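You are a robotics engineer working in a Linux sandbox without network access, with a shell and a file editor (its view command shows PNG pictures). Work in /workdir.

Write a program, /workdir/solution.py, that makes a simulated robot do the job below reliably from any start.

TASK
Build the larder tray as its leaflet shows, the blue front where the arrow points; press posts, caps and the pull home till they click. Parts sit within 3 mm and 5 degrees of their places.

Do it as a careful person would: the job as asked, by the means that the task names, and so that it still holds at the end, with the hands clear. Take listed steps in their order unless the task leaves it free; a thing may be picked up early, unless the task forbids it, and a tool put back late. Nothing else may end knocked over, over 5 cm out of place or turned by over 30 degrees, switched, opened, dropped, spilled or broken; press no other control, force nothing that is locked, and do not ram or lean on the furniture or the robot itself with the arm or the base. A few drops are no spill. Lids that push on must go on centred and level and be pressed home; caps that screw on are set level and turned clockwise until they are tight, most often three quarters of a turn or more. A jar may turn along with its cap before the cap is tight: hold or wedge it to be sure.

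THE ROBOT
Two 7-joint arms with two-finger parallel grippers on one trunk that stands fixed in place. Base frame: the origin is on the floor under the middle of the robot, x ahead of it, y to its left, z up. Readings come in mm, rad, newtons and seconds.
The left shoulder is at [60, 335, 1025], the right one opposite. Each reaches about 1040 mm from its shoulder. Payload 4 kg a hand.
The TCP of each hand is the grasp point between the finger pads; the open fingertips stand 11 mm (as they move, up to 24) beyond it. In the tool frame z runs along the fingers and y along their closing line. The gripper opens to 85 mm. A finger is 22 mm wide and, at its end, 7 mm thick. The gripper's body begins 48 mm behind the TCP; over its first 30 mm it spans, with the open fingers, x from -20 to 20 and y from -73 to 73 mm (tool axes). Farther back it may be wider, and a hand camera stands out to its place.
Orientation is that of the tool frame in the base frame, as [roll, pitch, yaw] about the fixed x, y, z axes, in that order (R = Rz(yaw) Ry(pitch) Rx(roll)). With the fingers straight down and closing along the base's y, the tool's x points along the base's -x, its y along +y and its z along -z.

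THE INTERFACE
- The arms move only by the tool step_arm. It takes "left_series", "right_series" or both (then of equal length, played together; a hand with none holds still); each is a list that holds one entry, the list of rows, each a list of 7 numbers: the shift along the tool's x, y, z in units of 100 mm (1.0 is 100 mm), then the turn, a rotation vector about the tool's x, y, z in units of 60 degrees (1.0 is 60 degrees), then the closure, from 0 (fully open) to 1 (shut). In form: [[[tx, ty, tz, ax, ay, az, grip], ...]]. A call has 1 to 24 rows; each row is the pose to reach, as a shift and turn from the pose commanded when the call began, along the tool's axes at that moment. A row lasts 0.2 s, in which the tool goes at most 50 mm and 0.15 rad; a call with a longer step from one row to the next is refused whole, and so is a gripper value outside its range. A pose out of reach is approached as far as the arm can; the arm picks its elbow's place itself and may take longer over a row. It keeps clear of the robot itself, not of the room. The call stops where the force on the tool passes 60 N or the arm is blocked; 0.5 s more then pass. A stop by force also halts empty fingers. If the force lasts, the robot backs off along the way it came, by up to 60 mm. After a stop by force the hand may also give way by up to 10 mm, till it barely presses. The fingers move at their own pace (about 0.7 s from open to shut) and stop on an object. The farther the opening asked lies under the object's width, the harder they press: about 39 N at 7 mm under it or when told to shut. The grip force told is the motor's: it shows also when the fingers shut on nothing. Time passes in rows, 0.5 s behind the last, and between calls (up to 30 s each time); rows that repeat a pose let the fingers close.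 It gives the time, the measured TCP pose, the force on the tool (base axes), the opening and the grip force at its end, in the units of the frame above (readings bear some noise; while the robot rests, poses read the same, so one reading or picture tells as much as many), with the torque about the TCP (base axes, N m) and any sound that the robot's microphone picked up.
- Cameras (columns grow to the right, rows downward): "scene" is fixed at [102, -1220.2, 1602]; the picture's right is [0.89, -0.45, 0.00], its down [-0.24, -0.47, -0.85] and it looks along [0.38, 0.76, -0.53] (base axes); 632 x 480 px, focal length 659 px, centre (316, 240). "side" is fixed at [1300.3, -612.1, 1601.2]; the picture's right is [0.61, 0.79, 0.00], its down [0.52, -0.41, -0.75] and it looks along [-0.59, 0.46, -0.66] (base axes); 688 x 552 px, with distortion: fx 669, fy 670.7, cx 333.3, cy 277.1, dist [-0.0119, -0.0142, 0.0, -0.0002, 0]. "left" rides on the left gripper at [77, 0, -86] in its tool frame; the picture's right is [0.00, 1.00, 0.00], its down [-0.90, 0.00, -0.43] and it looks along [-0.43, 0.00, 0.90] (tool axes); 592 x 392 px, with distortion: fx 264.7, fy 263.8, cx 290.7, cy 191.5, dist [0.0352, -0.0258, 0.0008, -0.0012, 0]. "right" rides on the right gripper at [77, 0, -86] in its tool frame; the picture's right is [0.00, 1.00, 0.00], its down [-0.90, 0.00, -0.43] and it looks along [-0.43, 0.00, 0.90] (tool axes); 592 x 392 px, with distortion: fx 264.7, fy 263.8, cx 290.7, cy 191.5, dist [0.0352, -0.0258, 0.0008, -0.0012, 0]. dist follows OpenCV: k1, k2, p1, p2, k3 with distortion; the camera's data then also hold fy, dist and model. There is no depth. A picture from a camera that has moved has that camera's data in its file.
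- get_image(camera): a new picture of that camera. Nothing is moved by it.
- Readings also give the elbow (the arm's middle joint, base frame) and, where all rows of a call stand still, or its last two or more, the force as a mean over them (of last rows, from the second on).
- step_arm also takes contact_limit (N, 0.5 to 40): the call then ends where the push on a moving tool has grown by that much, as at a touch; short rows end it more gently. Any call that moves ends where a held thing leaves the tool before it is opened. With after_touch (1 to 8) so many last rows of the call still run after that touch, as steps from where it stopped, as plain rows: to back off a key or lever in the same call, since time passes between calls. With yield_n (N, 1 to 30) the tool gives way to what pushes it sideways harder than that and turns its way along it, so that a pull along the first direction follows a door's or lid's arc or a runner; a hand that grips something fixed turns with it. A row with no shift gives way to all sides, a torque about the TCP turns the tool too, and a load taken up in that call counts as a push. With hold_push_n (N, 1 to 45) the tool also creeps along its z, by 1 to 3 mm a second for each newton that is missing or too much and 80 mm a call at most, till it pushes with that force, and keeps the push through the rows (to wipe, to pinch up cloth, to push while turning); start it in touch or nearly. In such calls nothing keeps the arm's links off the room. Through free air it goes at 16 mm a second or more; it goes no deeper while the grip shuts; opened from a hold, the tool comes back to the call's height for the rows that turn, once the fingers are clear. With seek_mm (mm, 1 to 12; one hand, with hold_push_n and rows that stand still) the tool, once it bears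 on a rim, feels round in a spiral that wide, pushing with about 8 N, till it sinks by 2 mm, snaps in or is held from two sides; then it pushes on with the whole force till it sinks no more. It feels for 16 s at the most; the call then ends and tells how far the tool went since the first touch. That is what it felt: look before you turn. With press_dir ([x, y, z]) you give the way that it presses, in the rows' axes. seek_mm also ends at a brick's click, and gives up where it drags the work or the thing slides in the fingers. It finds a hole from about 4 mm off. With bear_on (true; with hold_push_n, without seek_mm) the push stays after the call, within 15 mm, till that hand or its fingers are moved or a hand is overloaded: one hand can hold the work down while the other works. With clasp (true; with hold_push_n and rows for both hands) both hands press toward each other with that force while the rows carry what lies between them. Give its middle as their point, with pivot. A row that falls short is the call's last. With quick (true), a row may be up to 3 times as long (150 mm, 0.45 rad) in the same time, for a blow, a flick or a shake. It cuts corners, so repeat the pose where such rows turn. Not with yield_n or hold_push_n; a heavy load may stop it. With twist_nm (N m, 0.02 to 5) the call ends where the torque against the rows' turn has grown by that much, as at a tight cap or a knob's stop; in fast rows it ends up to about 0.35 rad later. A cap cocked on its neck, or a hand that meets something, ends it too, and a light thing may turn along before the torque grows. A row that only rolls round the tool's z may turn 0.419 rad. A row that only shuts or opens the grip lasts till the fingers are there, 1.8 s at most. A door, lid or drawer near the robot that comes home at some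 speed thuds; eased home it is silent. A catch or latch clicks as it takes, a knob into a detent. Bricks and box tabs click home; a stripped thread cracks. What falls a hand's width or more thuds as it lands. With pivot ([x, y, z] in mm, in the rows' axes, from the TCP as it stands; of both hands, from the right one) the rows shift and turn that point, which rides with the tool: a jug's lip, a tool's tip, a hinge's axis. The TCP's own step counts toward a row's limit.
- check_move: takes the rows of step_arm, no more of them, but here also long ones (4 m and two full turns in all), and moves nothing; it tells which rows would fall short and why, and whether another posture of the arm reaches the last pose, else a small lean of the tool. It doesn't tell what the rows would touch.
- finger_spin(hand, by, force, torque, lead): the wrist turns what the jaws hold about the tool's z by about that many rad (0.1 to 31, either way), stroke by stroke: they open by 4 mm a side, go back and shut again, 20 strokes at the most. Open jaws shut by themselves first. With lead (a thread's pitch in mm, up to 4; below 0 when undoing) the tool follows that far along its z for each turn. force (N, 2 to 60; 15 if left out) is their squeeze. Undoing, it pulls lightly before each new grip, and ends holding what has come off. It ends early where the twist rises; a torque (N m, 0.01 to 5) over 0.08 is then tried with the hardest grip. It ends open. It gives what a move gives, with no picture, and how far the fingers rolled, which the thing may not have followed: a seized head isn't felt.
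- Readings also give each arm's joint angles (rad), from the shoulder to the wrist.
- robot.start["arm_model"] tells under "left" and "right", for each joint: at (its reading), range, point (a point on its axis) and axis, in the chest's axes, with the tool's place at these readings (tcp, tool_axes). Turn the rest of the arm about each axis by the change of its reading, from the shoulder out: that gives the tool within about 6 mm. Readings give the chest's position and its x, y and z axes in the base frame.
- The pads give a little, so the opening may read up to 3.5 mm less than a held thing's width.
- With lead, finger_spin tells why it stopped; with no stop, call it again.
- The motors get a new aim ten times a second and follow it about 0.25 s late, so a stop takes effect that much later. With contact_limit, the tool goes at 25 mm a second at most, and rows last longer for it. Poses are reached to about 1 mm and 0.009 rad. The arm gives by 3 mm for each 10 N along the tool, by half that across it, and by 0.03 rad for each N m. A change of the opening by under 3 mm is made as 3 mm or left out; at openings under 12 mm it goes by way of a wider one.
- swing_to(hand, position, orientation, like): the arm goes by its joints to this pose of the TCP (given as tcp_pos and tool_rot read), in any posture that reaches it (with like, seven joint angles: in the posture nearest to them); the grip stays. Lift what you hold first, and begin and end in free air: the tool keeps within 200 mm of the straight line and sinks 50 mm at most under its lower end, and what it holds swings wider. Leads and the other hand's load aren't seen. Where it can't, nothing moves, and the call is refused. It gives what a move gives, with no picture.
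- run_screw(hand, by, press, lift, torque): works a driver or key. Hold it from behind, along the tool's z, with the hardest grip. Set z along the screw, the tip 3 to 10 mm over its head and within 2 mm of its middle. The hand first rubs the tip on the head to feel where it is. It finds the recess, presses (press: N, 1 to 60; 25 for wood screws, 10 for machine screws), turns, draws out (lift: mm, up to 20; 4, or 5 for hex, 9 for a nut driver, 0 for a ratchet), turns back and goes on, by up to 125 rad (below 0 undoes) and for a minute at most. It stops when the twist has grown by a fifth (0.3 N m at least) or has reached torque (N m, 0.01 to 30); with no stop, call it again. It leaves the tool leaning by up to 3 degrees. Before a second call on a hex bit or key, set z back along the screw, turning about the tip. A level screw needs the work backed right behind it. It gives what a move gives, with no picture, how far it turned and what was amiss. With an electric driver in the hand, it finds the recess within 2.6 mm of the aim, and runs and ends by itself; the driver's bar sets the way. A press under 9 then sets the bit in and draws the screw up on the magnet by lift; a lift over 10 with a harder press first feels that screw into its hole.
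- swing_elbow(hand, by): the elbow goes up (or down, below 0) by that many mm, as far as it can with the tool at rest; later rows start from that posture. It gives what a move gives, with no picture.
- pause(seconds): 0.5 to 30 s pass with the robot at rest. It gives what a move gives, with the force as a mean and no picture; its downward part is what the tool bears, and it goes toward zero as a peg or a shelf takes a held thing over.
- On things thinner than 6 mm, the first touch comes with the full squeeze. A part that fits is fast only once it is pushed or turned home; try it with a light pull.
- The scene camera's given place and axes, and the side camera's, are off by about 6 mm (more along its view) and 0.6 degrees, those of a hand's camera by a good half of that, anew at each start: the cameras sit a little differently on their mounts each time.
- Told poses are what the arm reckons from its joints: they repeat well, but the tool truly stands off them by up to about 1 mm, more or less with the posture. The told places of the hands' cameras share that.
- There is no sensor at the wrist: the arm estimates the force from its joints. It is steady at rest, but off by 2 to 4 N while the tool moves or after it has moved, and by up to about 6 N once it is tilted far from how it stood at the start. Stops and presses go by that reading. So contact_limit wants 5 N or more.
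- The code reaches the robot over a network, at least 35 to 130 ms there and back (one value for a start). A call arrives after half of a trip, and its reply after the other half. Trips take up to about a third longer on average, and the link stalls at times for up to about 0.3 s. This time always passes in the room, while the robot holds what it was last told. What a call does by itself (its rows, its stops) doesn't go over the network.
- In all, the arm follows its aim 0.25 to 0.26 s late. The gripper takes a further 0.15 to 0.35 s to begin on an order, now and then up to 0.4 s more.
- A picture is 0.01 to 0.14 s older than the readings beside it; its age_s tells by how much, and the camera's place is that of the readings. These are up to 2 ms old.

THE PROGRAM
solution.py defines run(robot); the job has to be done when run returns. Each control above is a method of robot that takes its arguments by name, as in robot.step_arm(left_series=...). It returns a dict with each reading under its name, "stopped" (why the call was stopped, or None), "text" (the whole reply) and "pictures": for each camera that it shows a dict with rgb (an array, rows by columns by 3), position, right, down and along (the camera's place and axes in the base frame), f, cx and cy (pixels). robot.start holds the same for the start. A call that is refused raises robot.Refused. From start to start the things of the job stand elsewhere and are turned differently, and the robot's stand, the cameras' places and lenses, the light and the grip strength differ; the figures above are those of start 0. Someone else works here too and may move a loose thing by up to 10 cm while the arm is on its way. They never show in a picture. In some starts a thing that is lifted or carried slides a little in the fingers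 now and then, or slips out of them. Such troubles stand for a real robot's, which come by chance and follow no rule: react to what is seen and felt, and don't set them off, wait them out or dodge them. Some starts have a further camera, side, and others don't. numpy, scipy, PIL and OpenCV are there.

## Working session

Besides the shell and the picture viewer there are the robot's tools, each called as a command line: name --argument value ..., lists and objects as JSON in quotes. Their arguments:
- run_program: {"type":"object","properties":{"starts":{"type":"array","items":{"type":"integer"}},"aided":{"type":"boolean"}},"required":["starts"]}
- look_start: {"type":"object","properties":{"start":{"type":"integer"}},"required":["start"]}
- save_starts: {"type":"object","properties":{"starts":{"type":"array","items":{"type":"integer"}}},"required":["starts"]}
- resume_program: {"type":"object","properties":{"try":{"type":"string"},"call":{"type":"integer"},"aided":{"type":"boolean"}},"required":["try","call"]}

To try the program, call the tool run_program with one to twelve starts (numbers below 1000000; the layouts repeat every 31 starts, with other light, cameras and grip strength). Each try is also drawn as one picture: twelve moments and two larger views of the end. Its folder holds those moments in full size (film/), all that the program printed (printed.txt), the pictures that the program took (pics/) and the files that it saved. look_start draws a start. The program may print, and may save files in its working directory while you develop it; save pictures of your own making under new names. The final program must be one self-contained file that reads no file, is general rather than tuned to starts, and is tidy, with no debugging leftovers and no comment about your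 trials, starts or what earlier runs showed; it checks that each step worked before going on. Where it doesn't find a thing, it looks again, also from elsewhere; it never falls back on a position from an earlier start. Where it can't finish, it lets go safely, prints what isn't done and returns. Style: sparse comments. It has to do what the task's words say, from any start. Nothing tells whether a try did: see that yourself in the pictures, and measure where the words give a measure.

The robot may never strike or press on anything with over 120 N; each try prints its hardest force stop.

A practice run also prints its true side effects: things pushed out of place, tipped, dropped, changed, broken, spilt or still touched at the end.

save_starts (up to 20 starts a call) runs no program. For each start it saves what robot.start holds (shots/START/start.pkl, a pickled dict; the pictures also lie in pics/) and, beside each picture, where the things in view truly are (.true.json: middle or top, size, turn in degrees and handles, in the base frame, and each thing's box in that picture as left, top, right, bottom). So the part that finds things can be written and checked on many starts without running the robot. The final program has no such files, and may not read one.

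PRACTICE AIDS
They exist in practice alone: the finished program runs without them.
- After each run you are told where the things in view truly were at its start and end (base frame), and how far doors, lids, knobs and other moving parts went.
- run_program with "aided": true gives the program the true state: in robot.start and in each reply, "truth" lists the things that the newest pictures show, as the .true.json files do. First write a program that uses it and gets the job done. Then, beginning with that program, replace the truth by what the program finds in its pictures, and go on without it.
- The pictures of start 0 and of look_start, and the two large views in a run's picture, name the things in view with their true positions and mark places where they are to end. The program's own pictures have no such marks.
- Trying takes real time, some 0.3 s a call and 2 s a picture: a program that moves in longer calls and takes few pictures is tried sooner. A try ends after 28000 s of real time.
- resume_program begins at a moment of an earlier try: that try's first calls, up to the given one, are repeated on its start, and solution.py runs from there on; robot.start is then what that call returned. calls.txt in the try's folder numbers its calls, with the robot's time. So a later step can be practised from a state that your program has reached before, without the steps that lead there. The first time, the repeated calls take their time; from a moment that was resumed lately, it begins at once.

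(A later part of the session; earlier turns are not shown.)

```bash
cd /workdir; wc -l w/src/*.py; cat w/src/a_geo.py w/src/c_arm.py
```

```text
  275 w/src/a_geo.py
  264 w/src/b_vis.py
  191 w/src/c_arm.py
  593 w/src/d_job.py
  119 w/src/z_dev.py
 1442 total
"""Builds the larder tray with two arms, guided by the hand cameras.

Lengths are mm, poses are 4x4 matrices. The kit's frame lies in the middle of the base plate's top,
with y along the arrow. A box is the affine image of the cube [-1, 1]^3.
"""
import copy
import functools
import itertools
import math
import re
from dataclasses import dataclass

import cv2
import numpy as np
from scipy.spatial.transform import Rotation

inv, norm = np.linalg.inv, np.linalg.norm
DEG = math.pi / 180
X, Y, Z = 0, 1, 2
SIGNS = (1, -1)
CUBE = np.array(list(itertools.product(SIGNS, repeat=3)), float)
CUBE_EDGES = np.array([(a, b) for a, b in itertools.combinations(CUBE, 2) if abs(a - b).sum() == 2])


class Setback(Exception):
    """A step did not go as planned."""


# ---------------------------------------------------------------- geometry

def at(x=0.0, y=0.0, z=0.0):
    pose = np.eye(4)
    pose[:3, 3] = x, y, z
    return pose


def turn(axis, degrees):
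    pose, i, j = np.eye(4), (axis + 1) % 3, (axis + 2) % 3
    pose[i, i] = pose[j, j] = math.cos(degrees * DEG)
    pose[j, i] = math.sin(degrees * DEG)
    pose[i, j] = -pose[j, i]
    return pose


def rigid(twist):
    twist = np.array(twist, float)
    pose = np.tile(np.eye(4), twist.shape[:-1] + (1, 1))
    pose[..., :3, :3] = Rotation.from_rotvec(twist[..., 3:]).as_matrix()
    pose[..., :3, 3] = twist[..., :3]
    return pose


def between(a, b):
    """Shift and rotation vector from pose a to pose b, in a's axes."""
    step = inv(a) @ b
    return np.r_[step[:3, 3], Rotation.from_matrix(step[:3, :3]).as_rotvec()]


def apart(a, b):
    step = between(a, b)
    return norm(step[:3]), norm(step[3:]) / DEG


def steps(a, b, mm, degrees):
    distance, angle = apart(a, b)
    count = max(1, math.ceil(distance / mm), math.ceil(angle / degrees))
    return list(a @ rigid(np.outer(np.arange(1, count + 1) / count, between(a, b))))


def about(frame, motion):
    return frame @ motion @ inv(frame)


def apply(pose, points):
    return np.asarray(points, float) @ pose[:3, :3].T + pose[:3, 3]


def heading(pose):
    return math.atan2(pose[1, 0], pose[0, 0]) / DEG


def lean(pitch, yaw=0.0):
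    """Tool pointing down and, by pitch, towards the bearing yaw, with its camera on top."""
    return turn(Z, yaw) @ turn(Y, -pitch) @ turn(X, 180)


def spread(*values):
    """Three distances and three angles in degrees, as the spread of a twist."""
    return np.array(values, float) * [1, 1, 1, DEG, DEG, DEG]


def boxes(*limits):
    """Boxes from (x0, x1, y0, y1, z0, z1)."""
    spans = np.array(limits, float).reshape(-1, 3, 2)
    return np.array([at(*s.mean(1)) @ np.diag([*abs(s[:, 1] - s[:, 0]) / 2, 1]) for s in spans])


def beam(a, b, half_width, half_depth):
    """Box from a to b; its width lies as nearly along x as it can."""
    a, b = np.array(a, float), np.array(b, float)
    depth = np.cross(b - a, [1, 0, 1e-6])
    width = np.cross(depth, b - a)
    box = at(*(a + b) / 2)
    box[:3, :3] = np.c_[width / norm(width) * half_width, depth / norm(depth) * half_depth, (b - a) / 2]
    return box[None]


def gap(these, those, far=40.0):
    """Least clearance between two sets of boxes, by separating axes; negative where they overlap."""
    offset = those[None, :, :3, 3] - these[:, None, :3, 3]
    extent = abs(these[:, None, :3, :3]).sum(3) + abs(those[None, :, :3, :3]).sum(3)
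    i, j = np.nonzero((abs(offset) - extent).max(2) < far)
    if not len(i):
        return far
    a, b = these[i, :3, :3].transpose(0, 2, 1), those[j, :3, :3].transpose(0, 2, 1)
    axes = np.concatenate([a, b, np.cross(a[:, :, None], b[:, None]).reshape(-1, 9, 3)], 1)
    axes /= np.maximum(norm(axes, axis=2, keepdims=True), 1e-9)
    widths = abs(axes @ np.concatenate([a, b], 1).transpose(0, 2, 1)).sum(2)
    gaps = np.where(widths > 1e-3, abs(axes @ offset[i, j, :, None])[..., 0] - widths, -np.inf)
    return min(far, gaps.max(1).min())


def hidden(eye, points, solids, margin):
    """Which points lie behind or inside the boxes, each grown by the margin."""
    result = np.zeros(len(points), bool)
    for box, back in zip(solids, inv(solids)):
        size = 1 + margin / norm(box[:3, :3], axis=0)
        start = apply(back, eye)
        ray = apply(back, points) - start
        ray[abs(ray) < 1e-9] = 1e-9
        t0, t1 = (-size - start) / ray, (size - start) / ray
        enter, leave = np.minimum(t0, t1).max(1), np.maximum(t0, t1).min(1)
        result |= (enter < leave) & (leave > 0) & (enter < 1)
    return result


def along(segments, spacing):
    """Points on line segments, and their directions."""
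    points, directions = [], []
    for a, b in np.array(segments, float):
        length = norm(b - a)
        count = int(max(0, length - 3) / min(spacing, max(2, length / 12))) + 1
        share = 0.5 + (np.arange(count) - (count - 1) / 2) * max(0, length - 3) / max(1, count - 1) / length
        points += list(a + np.outer(share, b - a))
        directions += [(b - a) / length] * count
    return np.array(points), np.array(directions)


def outer_edges(solids, spacing):
    """Points on the convex edges of a union of boxes, and their directions."""
    points, directions = along([edge for box in solids for edge in apply(box, CUBE_EDGES)], spacing)
    probes = points[:, None] + 0.05 * CUBE
    inside = np.any([abs(apply(back, probes)).max(2) < 1 for back in inv(solids)], 0)
    convex = inside.sum(1) == 2
    return points[convex], directions[convex]


# ---------------------------------------------------------------- the kit

BOARD_TOP, TABLE_TOP = -16, -28


@dataclass(eq=False)
class Kind:
    solids: np.ndarray
    edges: tuple = None
    top: float = 0        # height of the edge or face that is gripped
    thick: float = 6      # between the jaws
    depths: tuple = ()    # how far the fingers may reach below the top
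    offsets: tuple = (0,)
    pitches: range = range(10, 65, 5)
    rolls: tuple = (0,)   # of the hand against the part that its holder allows
    turns: tuple = (0, 180)
    gates: tuple = ()     # heights over its seat at which it enters something
    holder: tuple = ()    # the same for its holder
    play: float = 0       # across its last gate, if it may go in leaning
    button: tuple = ()    # where it is pressed home
    bright: bool = False  # its edges run with the brighter side on their right

    def __post_init__(self):
        self.edges = self.edges or outer_edges(self.solids, 5)
        corners = np.concatenate([apply(box, CUBE) for box in self.solids])
        self.low, self.high = corners.min(0), corners.max(0)
        self.corners = np.where(CUBE > 0, self.high, self.low)


def base_outline():
    def square(x, y, half):
        return [(x - half, y - half), (x - half, y + half), (x + half, y + half), (x + half, y - half)]
    g, arm, end = 3.45, 86.5, 146.5
    grooves = [(-g, -end), (-g, -50 - g), (-arm, -50 - g), (-arm, -50 + g), (-g, -50 + g),
               (-g, 50 - g), (-arm, 50 - g), (-arm, 50 + g), (-g, 50 + g), (-g, end)]
    loops = [[(105, -165), (105, 165), (-105, 165), (-105, -165)],
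             grooves + [(-x, -y) for x, y in grooves],
             [(-50.3, 81), (-50.3, 107.8), (-59.1, 107.8), (-45, 128.8), (-30.9, 107.8), (-39.7, 107.8), (-39.7, 81)]]
    loops += [square(90 * i, 150 * j, 7.15) for i in SIGNS for j in SIGNS]
    return along([[(*loop[k - 1], 0), (*loop[k], 0)] for loop in loops for k in range(len(loop))], 4)


def plate(length, height, slots=(), solid=(0, 0), **more):
    """A 6 mm plate; at its slots only the heights within solid remain."""
    cuts = [-length / 2] + [x + side for x in slots for side in (-3.7, 3.7)] + [length / 2]
    pieces = [(a, b, -3, 3, *(solid if k % 2 else (0, height))) for k, (a, b) in enumerate(zip(cuts, cuts[1:]))]
    return Kind(boxes(*pieces), top=height, depths=(26, 20, 15, 12), offsets=(0, -12, 12, -22, 22, -30, 30),
                rolls=(0, -1.5, 1.5), holder=(14,), **more)


BASE = Kind(boxes((-105, 105, -165, 165, BOARD_TOP, 0)), base_outline(), bright=True)
POST = Kind(boxes((-6.7, 6.7, -6.7, 6.7, -10, 0), (-7, 7, -7, 7, 0, 96), (-4, 4, -4, 4, 96, 103),
                  *[(inner * i, 13 * i, inner * j, 13 * j, *heights) for i in SIGNS for j in SIGNS
                    for inner, heights in ((3.9, (0, 80)), (7, (80, 96)))]),
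            top=96, thick=26, depths=(37,), turns=(0, 90, 180, 270), gates=(10,), holder=(10,), button=(0, 0, 103))
LONG = plate(292, 50, (-50, 50), (0, 25), gates=(5,))
CROSS = plate(172, 50, (0,), (25, 50), gates=(50, 25, 5))
PANE = plate(284, 58, gates=(96, 80), play=2.2)
PANEL = plate(164, 94, gates=(96, 80))
RAIL = Kind(boxes((-142, 142, -6, 6, 0, 12)), top=12, thick=12, depths=(19, 16), offsets=(0, -12, 12, -22, 22),
            rolls=(0, -8, 8), gates=(16,), play=1.6)
CAP = Kind(boxes((-13.1, 13.1, -13.1, 13.1, 0, 12)), top=12, thick=27, depths=(10, 7), offsets=(0, -4, 4),
           pitches=range(-60, 61, 10), rolls=(0, -8, 8), turns=(0, 90, 180, 270), gates=(7,), button=(0, 0, 12))
CAP_FLIP = about(at(z=6), turn(X, 180))
PULL = Kind(boxes((-14.8, 14.8, -28, 28, 0, 2.5), (-14.8, -12.4, -28, 28, -10, 0), (-5.6, -3.2, -28, 28, -10, 0),
                  (12.4, 14.8, -28, 28, -7, 0)),
            top=2.5, thick=56, depths=(16, 13, 10), offsets=(0, -4, 4, -8, 8, -12, 12), turns=(0,),
            gates=(10,), holder=(10,), button=(-8, 0, 2.5))

# name, kind, place in its holder, place in the tray; in the leaflet's order
LEAFLET = [
    *[(f'post {k + 1}', POST, at(-90, -241 - 56 * k, -3), at(x, y))
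      for k, (x, y) in enumerate([(90, 150), (90, -150), (-90, 150), (-90, -150)])],
    ('long divider', LONG, at(-20, 318, -12), at(0, 0, -5) @ turn(Z, 90)),
    ('cross divider 1', CROSS, at(48, -262, -12), at(0, -50, -5)),
    ('cross divider 2', CROSS, at(48, -314, -12), at(0, 50, -5)),
    ('side pane 1', PANE, at(-20, 370, -12), at(90) @ turn(Z, 90)),
    ('side pane 2', PANE, at(-20, 420, -12), at(-90) @ turn(Z, 90)),
    ('back panel', PANEL, at(48, -366, -12), at(0, -150)),
    ('front panel', PANEL, at(48, -418, -12), at(0, 150)),
    ('rail 1', RAIL, at(-20, 265, -4), at(90, 0, 80) @ turn(Z, 90)),
    ('rail 2', RAIL, at(-20, 217, -4), at(-90, 0, 80) @ turn(Z, 90)),
    *[(f'cap {k + 1}', CAP, None, at(x, y, 96))
      for k, (x, y) in enumerate([(90, 150), (90, -150), (-90, 150), (-90, -150)])],
    ('pull', PULL, at(44, -206, 8) @ turn(Z, 90), at(0, 159, 94) @ turn(Z, 90)),
]

BOARD = (-183, 143, -447, 447, TABLE_TOP, BOARD_TOP)
FIXTURES = Kind(boxes(
    (-260, 500, -900, 900, -70, TABLE_TOP), BOARD,
    (215, 480, -330, 330, TABLE_TOP, 250),    # the leaflet on its stand
    (-108, -72, -431, -219, BOARD_TOP, -3), (9, 79, -218, -212, BOARD_TOP, 8),
    *[(x - 6, x + 6, 201, 282, BOARD_TOP, -4) for x in (-105, 65)],
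    *[(home[0, 3] + 0.6 * i * kind.high[X] - 9, home[0, 3] + 0.6 * i * kind.high[X] + 9,
       home[1, 3] + 3.5 * j, home[1, 3] + 13.5 * j, BOARD_TOP, 2)
      for _, kind, home, _ in LEAFLET if kind.thick == 6 for i in SIGNS for j in SIGNS],
    *[(x * i, 117 * i, y * j, 178 * j, BOARD_TOP, -5) for i in SIGNS for j in SIGNS for x, y in ((74, 168), (107, 138))],
), edges=((), ()))


@dataclass(eq=False)
class Thing:
    name: str
    kind: Kind
    pose: np.ndarray = None
    home: np.ndarray = None    # in its holder, and
    seat: np.ndarray = None    # in the tray, both in the kit's frame
    done: bool = False

    @property
    def solids(self):
        return self.pose @ self.kind.solids

    @property
    def centre(self):
        return apply(self.pose, (self.kind.low + self.kind.high) / 2)


# ---------------------------------------------------------------- the arms

UPPER_ARM, FOREARM, HAND, REACH = 420.8, 314.4, 309.5, 728
SHOULDER_STIFFNESS = 6e5    # N mm / rad
PARK_JOINTS = [0, 0.12, 0, 1.92, 0, 0.66, 0]


def tip(opening):
    """How far the fingertips stand beyond the TCP."""
    return math.sqrt(57.5 ** 2 - (opening / 2 - 5.7) ** 2) - 33


@functools.lru_cache(None)
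def hand_solids(opening):
    """The hand's boxes in the tool frame; the last one holds the camera."""
    h, t = opening / 2, tip(opening)
    swing = math.acos((h - 5.7) / 57.5) - 56.8 * DEG
    solids = []
    for s in SIGNS:
        knuckle, joint = (0, s * (30.6 + 31.7 * math.cos(swing)), 31.7 * math.sin(swing) - 83.5), (0, s * (h + 25.5), t - 49)
        solids += [boxes((-11, 11, s * h, s * (h + 8), t - 38, t)),
                   beam((0, s * (h + 7), t - 4), joint, 9, 6), beam(joint, knuckle, 14, 7),
                   beam((0, s * (h + 7.5), t - 38), (0, s * 13, -78), 20, 7), beam(knuckle, (0, s * 30, -84), 8, 9)]
    return np.concatenate(solids + [boxes(
        (-20, 20, -43, 43, -100, -48), (-39, 39, -27, 27, -200, -85), (-27, 27, -39, 39, -200, -85),
        (-46, 46, -46, 46, -350, -200), (30, 76, -47, 47, -168, -138), (35, 103, -14, 14, -118, -79))])


def above(tool, height):
    """The pose, raised in the plane of the finger pads."""
    up = np.array([0, 0, 1]) - tool[Z, Y] * tool[:3, Y]
    return at(*height * up / norm(up)) @ tool


def aimed(target, distance, orientation):
    """Tool pose that shows the target a little above the picture's middle, clear of the fingers."""
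    return at(*(target - apply(orientation @ CAMERA, [0, -0.1 * distance, distance]))) @ orientation


class Link:
    """Calls the robot's controls and listens for clicks."""

    def __init__(self, robot):
        self.robot, self.start, self.clicked = robot, robot.start, False

    def __call__(self, control, **arguments):
        try:
            reply = getattr(self.robot, control)(**arguments)
        except self.robot.Refused as refusal:
            raise Setback(f'{control} was refused: {refusal}') from None
        self.clicked |= bool(re.search('heard:.*(snap|click)', reply['text']))
        return reply


class Arm:
    def __init__(self, robot, name):
        self.robot, self.name = robot, name
        self.side = 1 if name == 'left' else -1
        joints = robot.start['arm_model'][name]['point']
        self.shoulder = np.add(robot.start['chest position'], [joints[0][0], joints[0][1], joints[1][2]])
        self.park = at(self.shoulder[0] + 420, self.shoulder[1] + 160 * self.side, self.shoulder[2] + 20) @ lean(25)
        self.eye = np.zeros(9)
        self.closure = 0.0
        self.load = self.hold = None
        self.read(robot.start)
        self.aim = self.pose

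    def read(self, reply):
        self.pose = at(*reply[f'{self.name}_tcp_pos'])
        self.pose[:3, :3] = Rotation.from_euler('xyz', reply[f'{self.name}_tool_rot']).as_matrix()
        self.force = np.array(reply[f'{self.name}_ft_force'])
        self.opening = float(np.clip(reply[f'{self.name}_opening'], 0, 85))
        self.joints = np.array(reply[f'{self.name}_joint angles'])
        self.elbow = np.array(reply[f'{self.name}_elbow'])
        if self.load:
            self.load.pose = self.pose @ self.hold

    def hand(self, tool=None, opening=None):
        return (self.pose if tool is None else tool) @ hand_solids(round(self.opening if opening is None else opening))

    def body(self, tool):
        held = [tool @ self.hold @ self.load.kind.solids] if self.load else []
        return np.concatenate([self.hand(tool), *held])

    def links(self, tool=None):
        """Boxes of the upper arm and forearm, as they stand or as they would for a tool pose."""
        elbow = self.elbow if tool is None else self.elbow_for(tool)
        wrist = apply(self.pose if tool is None else tool, [0, 0, -HAND])
        return np.concatenate([beam(self.shoulder, elbow, 55, 55), beam(elbow, wrist, 50, 50)])

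    def whole(self, tool):
        return np.concatenate([self.body(tool), self.links(tool)])

    def stretch(self, tool):
        return tool[:3, 3] - HAND * tool[:3, 2] - self.shoulder

    def elbow_for(self, tool):
        line = self.stretch(tool)
        length = min(norm(line), REACH)
        line /= norm(line)
        up = np.array([0, 0, 1]) - line[Z] * line
        out = (UPPER_ARM ** 2 - FOREARM ** 2 + length ** 2) / (2 * length)
        return self.shoulder + out * line + math.sqrt(max(0, UPPER_ARM ** 2 - out ** 2)) * up / norm(up)

    def reaches(self, tool):
        return 290 < norm(self.stretch(tool)) <= REACH

    def strain(self, tool):
        """How far the wrist must bend upward, bend in all, and twist, in degrees."""
        line = self.stretch(tool)
        fore = (self.shoulder + line - self.elbow_for(tool)) / FOREARM
        hinge = np.array([-line[Y], line[X], 0]) / math.hypot(line[X], line[Y])
        local = np.array([np.cross(fore, hinge), -hinge, fore]) @ tool[:3, :3]
        return (math.asin(np.clip(local[0, 2], -1, 1)) / DEG, math.acos(np.clip(local[2, 2], -1, 1)) / DEG,
                abs(math.atan2(local[1, 0] - local[0, 1], local[0, 0] + local[1, 1])) / DEG)

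    def easy(self, tool):
        if not self.reaches(tool):
            return False
        upward, bend, twist = self.strain(tool)
        return upward < 50 and bend < 108 and twist < 125

    def effort(self, tool):
        upward, _, twist = self.strain(tool)
        slant = math.acos(np.clip(-tool[Z, Z], -1, 1)) / DEG
        return 0.15 * max(0, upward + 10) + 0.15 * max(0, twist - 45) + 0.8 * max(0, slant - 52)

    def drawn_in(self, tool):
        """The pose, shifted level towards the shoulder as far as needed to be in reach."""
        line = self.stretch(tool)
        excess = max(0, 1 - math.sqrt(max(0, REACH ** 2 - line[Z] ** 2)) / math.hypot(line[X], line[Y]))
        return at(*-excess * line[:2]) @ tool

    def sunk(self, tool, force):
        """The pose to aim at for a downward push at this one: the arm gives way about its shoulder."""
        x, y = tool[:2, 3] - self.shoulder[:2]
        frame = at(*self.shoulder) @ turn(Z, math.atan2(y, x) / DEG)
        return about(frame, turn(Y, force * math.hypot(x, y) / SHOULDER_STIFFNESS / DEG)) @ tool

    def series(self, poses):
        rows = [[*map(float, between(self.aim, pose) / spread(100, 100, 100, 60, 60, 60)), self.closure] for pose in poses]
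        return {f'{self.name}_series': [rows]}

    def can_follow(self, poses):
        text = self.robot('check_move', **self.series(poses[::-math.ceil(len(poses) / 24)][::-1]))['text']
        shortfalls = re.findall(r'short by ([\d.]+) mm and ([\d.]+) rad', text)
        return 'at its end' not in text and all(float(mm) < 3 and float(rad) < 0.02 for mm, rad in shortfalls)

    def tangled(self):
        return (abs(self.joints[[2, 4, 6]]) > [1.3, 1.1, 2.2]).any()

    def move(self, *poses, speed=40, rest=1, touching=False, **options):
        """Goes through the poses in straight lines. Returns True if a contact limit ended the move."""
        rows = [row for a, b in zip((self.aim, *poses), poses) for row in steps(a, b, speed, 8.2)]
        rows += rows[-1:] * rest
        for first in range(0, len(rows), 24):
            chunk = rows[first:first + 24]
            reply = self.robot('step_arm', **self.series(chunk), **options)
            self.read(reply)
            short = 'out of reach' in reply['text'] and apart(self.pose, chunk[-1])[0] > 1.5
            self.aim = self.pose if reply['stopped'] or short else chunk[-1]
            if self.load and self.opening < self.load.kind.thick - 4.5:
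                name, self.load = self.load.name, None
                raise Setback(f'{name} slipped out of the fingers')
            if reply['stopped'] and 'contact_limit' in options:
                return True
            if reply['stopped'] or short:
                raise Setback(f'the {self.name} arm was stopped ({reply["stopped"] or "out of reach"})')
        if rest and not touching:
            # The robot's own aim is not told: follow it through the readings, averaging out joint friction.
            distance, angle = apart(self.aim, self.pose)
            self.aim = self.aim @ rigid(between(self.aim, self.pose) * (1 if distance > 1.5 or angle > 0.5 else 0.4))
        return False

    def jaws(self, opening):
        self.closure = float(np.clip(1 - opening / 85, 0, 1))
        self.move(self.aim, rest=0)
        if abs(self.opening - opening) > 3:
            self.move(self.aim, rest=2, touching=True)

    def open_wide(self):
        if self.opening < 80 and not self.load:
            self.jaws(85)

    def swing_home(self):
        orientation = Rotation.from_matrix(self.park[:3, :3]).as_euler('xyz')
        self.read(self.robot('swing_to', hand=self.name, position=self.park[:3, 3].tolist(),
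                             orientation=orientation.tolist(), like=PARK_JOINTS))
        self.aim = self.pose
```

```bash
cd /workdir; sed -n 1,420p w/src/d_job.py
```

```text
# ---------------------------------------------------------------- grips

HOVER = 14    # over the first gate, where a held part is measured
POOR_MATCH, GOOD_MATCH = 0.45, 0.72    # shares of a part's edges that are found where they should be
LOOKOUTS = [(-150, -330), (-150, -60), (20, -470), (160, 0), (140, -330), (-150, 300), (20, 470), (140, 330)]


@dataclass
class Plan:
    cost: float
    arm: Arm
    approach: np.ndarray    # tool pose in the part's frame, before and
    grip: np.ndarray        # after the jaws have shut
    opening: float
    goal: np.ndarray


@functools.lru_cache(None)
def grip_pose(kind, pitch, depth):
    """Tool pose in the part's frame with the pads centred on it, and the middle of their contact."""
    length = tip(kind.thick)
    tool = at(0, 0, kind.top - depth + 11 * abs(math.sin(pitch * DEG))) @ lean(pitch) @ at(z=-length)
    pad = apply(tool, [(x, 0, length - z) for x in np.linspace(-11, 11, 12) for z in np.linspace(0, 37, 25)])
    patch = pad[(pad[:, Z] < kind.top) & (pad[:, Z] > kind.low[Z])].mean(0)
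    return at(-patch[X]) @ tool, at(z=patch[Z])


def grips(kind):
    """Yields (cost, tool pose in the part's frame, middle of the contact)."""
    sides = [turn(Z, angle) for angle in ((0, 180) if len(kind.turns) < 4 else kind.turns)]
    sides += [CAP_FLIP @ side for side in sides if kind is CAP]
    for pitch, depth, offset, side in itertools.product(kind.pitches, kind.depths, kind.offsets, sides):
        tool, patch = grip_pose(kind, pitch, depth)
        move = side @ at(offset)
        yield 0.3 * abs(pitch - 20) + 0.3 * abs(offset) + 26 * (1 - depth / kind.depths[0]), move @ tool, move @ patch


def over_seat(arm, kind, seat, hold, height):
    """Tool pose that holds the part at a height over its seat, or None if that is out of reach.

    At the arm's full stretch a long part leans towards the robot, as far as its play allows.
    """
    engaged = np.clip(kind.gates[-1] - height, 0, kind.top)
    for roll in np.arange(0, math.atan2(kind.play, max(engaged, 12)) / DEG + 0.01, 0.25):
        for sign in SIGNS:
            tool = at(z=height) @ seat @ about(at(z=engaged / 2), turn(X, sign * roll)) @ inv(hold)
            if arm.reaches(tool):
                return tool
    return None


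def release_height(arm, kind, seat, hold, world):
    """How far down the hand can go with the part; a pane slides the rest of the way in its grooves."""
    for height in range(0, 66 if kind is PANE else 1, 3):
        tool = over_seat(arm, kind, seat, hold, height)
        if tool is not None and gap(arm.hand(tool, kind.thick + 9), world) > (5 if kind is PANE else 1.5):
            return height
    return None


def delivery_cost(arm, kind, seat, grip, world, room):
    hover = over_seat(arm, kind, seat, inv(grip), kind.gates[0] + HOVER + 10)
    height = release_height(arm, kind, seat, inv(grip), world) if hover is not None and arm.easy(hover) else None
    if height is None:
        return math.inf
    last = over_seat(arm, kind, seat, inv(grip), height)
    room = min(room, gap(arm.hand(last, kind.thick + 9), world))
    return 0.5 * height + 3 * apart(seat @ grip, last)[1] + 2 * max(0, 6 - room) + arm.effort(last)


# ---------------------------------------------------------------- the job

class Job:
    def __init__(self, robot):
        self.robot = Link(robot)
        self.arms = [Arm(self.robot, 'left'), Arm(self.robot, 'right')]
        self.base = Thing('base', BASE)
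        self.fixtures = Thing('fixtures', FIXTURES)
        self.parts = [Thing(name, kind, None, home, seat) for name, kind, home, seat in LEAFLET]
        self.last_view = {}
        self.handled = None

    def other(self, arm):
        return self.arms[arm is self.arms[0]]

    def solids(self, *without):
        things = [self.base, self.fixtures, *self.parts]
        return np.concatenate([boxes((0, 1, 0, 1, 0, 1))] + [t.solids for t in things if t.pose is not None and t not in without])

    # -------- moving

    def route(self, arm, goal):
        """Poses that lead to the goal clear of everything: straight, or up, across and down."""
        other = self.other(arm)
        world, rival = self.solids(arm.load), np.concatenate([other.hand(), other.links()])

        def room(tool):
            body = arm.whole(tool)
            return min(gap(body, world), gap(body, rival) - 12)

        def leg(a, b, needed):
            poses = [arm.drawn_in(pose) for pose in steps(a, b, 13, 2.7)]
            return poses[2::3] + poses[-1:] if all(room(pose) > needed for pose in poses[::-1]) else None

        start = arm.aim
        tight = min(12, room(start) - 1), np.clip(gap(arm.body(goal), world) - 1, 1, 12)
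        if room(arm.drawn_in(goal)) <= tight[1]:
            return None
        low = min(start[2, 3], goal[2, 3])
        for height in low + np.arange(0, 360, 20):
            a, b = (at(z=max(0, height - pose[2, 3])) @ pose for pose in (start, goal))
            across = room(arm.drawn_in(a)) > 12 and leg(a, b, 12)
            legs = across and [leg(start, a, tight[0]), across, leg(b, goal, tight[1])]
            if legs and all(legs):
                return legs[0][:len(legs[0]) * (height > start[2, 3])] + across + legs[2][:len(legs[2]) * (height > goal[2, 3])]
        return None

    def try_travel(self, arm, goal):
        if max(apart(arm.aim, goal)) < 1:
            return True
        poses = self.route(arm, goal)
        if not poses or not arm.can_follow(poses):
            return False
        arm.move(*poses, speed=48)
        return True

    def travel(self, arm, goal):
        if self.try_travel(arm, goal):
            return
        for each in (self.other(arm), arm):
            if each is arm or not each.load:
                self.park(each)
                if self.try_travel(arm, goal):
                    return
        raise Setback(f'no free way for the {arm.name} arm')

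    def park(self, arm):
        """Takes the arm out of the way and gives it its plain posture."""
        arrived = self.try_travel(arm, arm.park)
        if not arrived:
            rise = at(z=max(0, arm.park[2, 3] - arm.aim[2, 3]))
            if not any(self.try_travel(arm, arm.drawn_in(at(-back, arm.side * out) @ rise @ arm.aim))
                       for back, out in ((100, 150), (100, 0), (0, 0), (0, -100))):
                raise Setback(f'the {arm.name} arm cannot withdraw')
        if not arrived or abs(arm.joints[[2, 4, 6]]).max() > 0.9:
            arm.swing_home()

    # -------- looking

    def hands(self, arm):
        return np.concatenate([arm.hand()[:-1], self.other(arm).hand(), self.other(arm).links()])

    def look(self, arm):
        for _ in range(3):
            picture = self.robot('get_image', camera=arm.name)['pictures'][arm.name]
            if norm(picture['position'] - (arm.pose @ CAMERA)[:3, 3]) < 1.8:
                break
            arm.read(self.robot('pause', seconds=0.5))
        self.last_view[arm] = View(arm, picture, self.hands(arm))
        return self.last_view[arm]

    def overlook(self, point, distance):
        """A picture of the place from above, by the nearer hand if it can get there."""
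        for arm in sorted(self.arms, key=lambda arm: norm(arm.shoulder - point)):
            self.park(self.other(arm))
            for pitch in (20, 35):
                if self.try_travel(arm, arm.drawn_in(aimed(point, distance, lean(pitch)))):
                    arm.open_wide()
                    return self.look(arm)
        raise Setback('no hand can look over the table')

    def close_ups(self, point):
        """Pictures of a small thing from up to three sides."""
        arm = min(self.arms, key=lambda arm: norm(arm.shoulder - point))
        world, options, views, rays = self.solids(), [], [], []
        for bearing, roll, pitch in itertools.product((-50, -25, 0, 25, 50), (-35, 0, 35), (5, 25, 45, 60)):
            tool = aimed(point, 160, turn(Z, bearing) @ turn(X, roll) @ lean(pitch))
            eye = (tool @ CAMERA)[:3, 3]
            if (arm.easy(tool) and gap(arm.hand(tool, 85), world) > 20
                    and not hidden(eye, point + CUBE * [10, 10, 2] + [0, 0, 4], world, 0).any()):
                options.append((tool, (eye - point) / norm(eye - point)))

        def cost(option):
            tool, ray = option
            alike = sum(max(0, 55 - math.acos(min(1, ray @ other)) / DEG) for other in rays)
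            return arm.effort(tool) + 0.1 * apart(arm.aim, tool)[1] + 60 * abs(ray[Z] - 0.83) + alike

        self.park(self.other(arm))
        while options and len(views) < 3:
            options.sort(key=cost)
            tool, ray = options.pop(0)
            if self.try_travel(arm, tool):
                arm.open_wide()
                views.append(self.look(arm))
                rays.append(ray)
        return views

    def locate_cap(self, spot):
        """The pose of the cap that lies at the spot, or None."""
        views = self.close_ups(spot)
        if len(views) < 2:
            return None
        cap = Thing('cap', CAP, guess_cap(views, spot, self.base.pose))
        share = adjust(views, [([cap], cap.pose, spread(2, 2, 2, 4, 4, 4))], self.solids, (2.5, 2, 1.5))[cap]
        drop = min(np.arange(-6, 6.1, 0.25), key=lambda z: abs(gap(at(z=-z) @ cap.solids, self.solids())))
        return right_way_up(views, at(z=-drop) @ cap.pose) if share > 0.55 and abs(drop) < 5 else None

    def loose_caps(self):
        """Looks over the table for the caps whose place is not known; returns those whose place then is."""
        caps = [part for part in self.parts if part.kind is CAP and not part.done]
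        lost = [cap for cap in caps if cap.pose is None]
        for x, y in LOOKOUTS:
            if lost:
                view = self.overlook(apply(self.base.pose, [x, y, BOARD_TOP]), 330)
                for spot in grey_spots(view, self.base.pose, self.solids()):
                    if lost and all(norm(cap.centre - spot) > 20 for cap in caps if cap not in lost):
                        lost[0].pose = self.locate_cap(spot)
                        lost = [cap for cap in caps if cap.pose is None]
        return [cap for cap in caps if cap not in lost]

    def sort_panels(self):
        """Takes the blue one of the two panels for the front. Their top edges show the colour best."""
        back, front = [part for part in self.parts if part.kind is PANEL]
        edge = [[(x, y, PANEL.top) for y in (-2, 0, 2)] for x in range(-70, 41, 5)]
        for distance in (240, 300, 200):
            view = self.overlook((back.centre + front.centre) / 2 + [-20, 0, 45], distance)
            lead = np.median(np.subtract(*(blueness(view.colour(apply(p.pose, edge))).max(1) for p in (front, back))))
            if lead < -0.06:
                back.home, front.home, back.pose, front.pose = front.home, back.home, front.pose, back.pose
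            if abs(lead) > 0.06:
                return
        raise Setback('the blue front was not found')

    def find_base(self):
        for arm in self.arms:
            arm.jaws(85)
            arm.swing_home()
        for arm, x, inward in [(arm, x, inward) for x, inward in ((110, 370), (40, 170)) for arm in self.arms]:
            self.travel(arm, at(x, -arm.side * inward, 30) @ arm.park)
            views = [self.look(arm)]
            self.base.pose = guess_base(views[0])
            search(views, self.base, self.solids(self.base), self.base.pose, spread(5, 5, 12, 0, 0, 2))
            group = [self.base], self.base.pose, spread(9, 9, 20, 0, 0, 3)
            if adjust(views, [group], self.solids, (5, 3, 2))[self.base] > 0.6:
                return views
            self.base.pose = None
            self.park(arm)
        raise Setback('the base plate was not found')

    def calibrate(self):
        """Finds the base plate and, from several views of it, how each camera sits on its hand."""
        views = self.find_base()
        self.lay_out()
        middle = self.base.pose[:3, 3]
        for arm in self.arms:
            spun = [at(*middle + [-75, 40 * arm.side, 165]) @ lean(8) @ turn(Z, spin) for spin in (-60, 60)]
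            for tool in [aimed(middle, 280, lean(25)), *spun, aimed(middle, 270, lean(55))]:
                self.travel(arm, tool)
                views.append(self.look(arm))
            self.park(arm)
        group = [self.base], self.base.pose, spread(9, 9, 9, 0, 0, 1)
        if adjust(views, [group], self.solids, (12, 9, 7, 5, 3, 2, 1.5), calibrate=True)[self.base] < 0.7:
            raise Setback('the cameras could not be calibrated')
        self.lay_out()

    def lay_out(self):
        self.fixtures.pose = self.base.pose
        for part in self.parts:
            if part.done or part.home is not None:
                part.pose = self.base.pose @ (part.seat if part.done else part.home)

    def tray(self):
        """The base and the posts that are fast in it, as a group to fit."""
        posts = [part for part in self.parts if part.done and part.kind is POST]
        return [self.base, *posts], self.base.pose, spread(0.8, 0.8, 0, 0, 0, 0.2)

    def fit(self, views, part, frame, sigma, enough=POOR_MATCH):
        """Fits a part near its expected pose, together with the tray; tells whether it was there."""
        adjust(views, [self.tray()], self.solids, (4, 2))
        expected = part.pose
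        best = enough, expected
        for widen in (1, 3, 7):
            part.pose = expected
            search(views, part, self.solids(part), frame, sigma * widen, 3 + 3 * widen)
            share = adjust(views, [self.tray(), ([part], frame, sigma * widen)], self.solids, (2.5, 2, 1.5))[part]
            if share > best[0] + 0.03:
                best = share, part.pose
            if best[0] > GOOD_MATCH:
                break
        part.pose = best[1]
        return best[0] > enough

    def measure(self, arm):
        """Finds how the held part sits in the fingers."""
        part = arm.load
        views = [self.look(each) for each in self.arms]
        if not self.fit(views, part, arm.pose @ at(z=12), spread(2.5, 0.6, 2.5, 0.5, 2, 0.4)):
            raise Setback(f'{part.name} was not seen in the fingers')
        arm.hold = inv(arm.pose) @ part.pose

    def watch(self, arm, part, tools):
        """Sends the other hand to where its camera best shows the part that arm holds at these poses."""
        helper, world = self.other(arm), self.solids(part)
        ghosts = [Thing(part.name, part.kind, tool @ arm.hold) for tool in tools]
        busy = [np.concatenate([arm.hand(tool), arm.links(tool)]) for tool in tools]
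        own = [self.last_view[arm].imagined(tool, arm.hand(tool)[:-1]) for tool in tools]
        taken = np.concatenate([*busy, *(ghost.solids for ghost in ghosts), arm.hand(at(z=60) @ tools[0]), arm.links()])
        target, options = np.mean([ghost.centre for ghost in ghosts], 0), []
        for bearing, pitch, distance in itertools.product(range(-30, 106, 15), (48, 60, 72), (210, 260, 330)):
            tool = aimed(target, distance, lean(pitch, -helper.side * bearing))
            hand = helper.hand(tool, 85)
            if helper.easy(tool) and gap(hand, world) > 15 and gap(np.concatenate([hand, helper.links(tool)]), taken) > 30:
                views = [self.last_view[helper].imagined(tool, np.concatenate([hand[:-1], b])) for b in busy]
                options.append((sum(doubt(pair, ghost, world) for *pair, ghost in zip(own, views, ghosts)), tool))
        helper.open_wide()
        if not any(self.try_travel(helper, tool) for _, tool in sorted(options, key=lambda option: option[0])[:20]):
            raise Setback(f'{part.name} cannot be watched')

    # -------- handling

    def seats(self, part):
        return [(0, part.seat @ turn(Z, angle)) for angle in part.kind.turns]

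    def resting_places(self):
        """Free places on the board for a cap: upright or, at a price, on its edge."""
        turns = [turn(Z, angle) for angle in CAP.turns]
        on_edge = [a @ at(6, 0, CAP.high[X]) @ turn(Y, -90) @ b for a in turns for b in turns]
        spots = [at(-150, y, BOARD_TOP) for y in range(-360, 361, 60)]
        return [(price + 0.04 * abs(spot[1, 3] - best), spot @ pose) for spot in spots
                if gap(self.base.pose @ spot @ boxes((-25, 25, -38, 38, 2, 30)), self.solids()) > 0
                for price, best, poses in ((0, 0, turns), (60, -300, on_edge)) for pose in poses]

    def plan(self, part, goals, world=None):
        """The easiest way to take the part to one of the goals, each a price and a pose in the kit's frame."""
        kind, options, best = part.kind, [], Plan(math.inf, *[None] * 5)
        world = self.solids(part) if world is None else world
        for (cost, grip, patch), arm, roll in itertools.product(grips(kind), self.arms, kind.rolls):
            tool = part.pose @ about(patch, turn(X, roll)) @ grip
            if tool[Z, Z] < -0.3 and arm.easy(tool) and arm.reaches(above(tool, 60)):
                options.append((cost + 1.5 * abs(roll) + arm.effort(tool), arm, tool, grip, kind.thick + 9 + 0.3 * abs(roll)))
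        for first, arm, tool, grip, opening in sorted(options, key=lambda option: option[0]):
            if first >= best.cost:
                break
            room = min(gap(arm.hand(above(tool, up), width), world) for up, width in ((0, opening), (0, kind.thick), (25, opening)))
            if room < 1.5 or gap(arm.whole(above(tool, 60)), self.other(arm).whole(self.other(arm).park)) < 35:
                continue
            for price, goal in goals:
                seat = self.base.pose @ goal
                if (seat @ grip)[Z, Z] < -0.3 and norm(arm.stretch(seat @ grip)) < REACH + 30:
                    swing = apart(tool, seat @ grip)[1]
                    cost = first + price + 0.05 * swing
                    cost += delivery_cost(arm, kind, seat, grip, world, room) if swing < 140 and cost < best.cost else math.inf
                    if cost < best.cost:
                        best = Plan(cost, arm, inv(part.pose) @ tool, grip, opening, goal)
        return best

    def pick(self, part, goals):
        """Looks at the part from just above, grips it and lifts it. Returns the arm and the goal it suits."""
        sigma = spread(1.2, 1.2, 0.3, 0.3, 0.3, 1) if part.kind is CAP else spread(2.5, 1.5, 0.3, 0, 0, 0.7)
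        self.handled = part
        for _ in range(3):
            plan, before = self.plan(part, goals), part.pose
            arm = plan.arm
            if not arm:
                raise Setback(f'{part.name} cannot be gripped')
            self.park(self.other(arm))
            if arm.tangled():
                self.park(arm)
            self.travel(arm, above(part.pose @ plan.approach, 60))
            arm.jaws(plan.opening)
            if not self.fit([self.look(arm)], part, at(*part.centre) if part.kind is CAP else part.pose, sigma):
                raise Setback(f'{part.name} was not found')
            if max(apart(before, part.pose)) < 5:
                break
        tool = part.pose @ plan.approach
        arm.move(above(tool, 30), speed=20, rest=0)
        if arm.move(tool, speed=10, contact_limit=10):
            raise Setback(f'the fingers met something at {part.name}')
        arm.jaws(0)
        if not -3.5 < arm.opening - part.kind.thick < 1:
            arm.jaws(plan.opening)
            raise Setback(f'{part.name} was missed')
        arm.load, arm.hold = part, inv(plan.grip)
        if arm.move(at(z=28) @ arm.aim, speed=10, contact_limit=8):
            arm.move(tool, speed=5, touching=True)
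            self.let_go(arm)
            raise Setback(f'{part.name} is stuck')
        return arm, plan.goal

    def height(self, part, goal):
        """How far the higher end of the part stands over the goal."""
        ends = [(x, 0, 0) for x in (part.kind.low[X], part.kind.high[X])]
        return apply(inv(self.base.pose @ goal) @ part.pose, ends)[:, Z].max()

    def place(self, arm, goal, gates):
        """Lowers the held part to the goal, seeing that it passes each gate, and lets go."""
        part, kind = arm.load, arm.load.kind

        def tool(height, x=0.0, y=0.0, skew=0.0):
            seat = self.base.pose @ goal @ at(x, y) @ turn(Z, skew / max(kind.high[X], 40) / DEG)
            pose = over_seat(arm, kind, seat, arm.hold, height)
            return arm.drawn_in(at(z=height) @ seat @ inv(arm.hold)) if pose is None else pose

        def passed(gate):
            self.measure(arm)
            return self.height(part, goal) < gate - 1.8

        hover, lowest = max(gates, default=8) + HOVER, min(gates, default=8) - 5
        self.travel(arm, tool(hover))
        self.watch(arm, part, [tool(hover), tool(lowest)])
        for _ in range(3):
            self.measure(arm)
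            distance, angle = apart(arm.aim, tool(hover))
            arm.move(tool(hover), speed=10)
            if distance < 2.5 and angle < 1:
                break
        for gate in gates:
            for attempt in range(8):
                if attempt:
                    arm.move(at(z=7) @ arm.aim, speed=4, rest=0)
```

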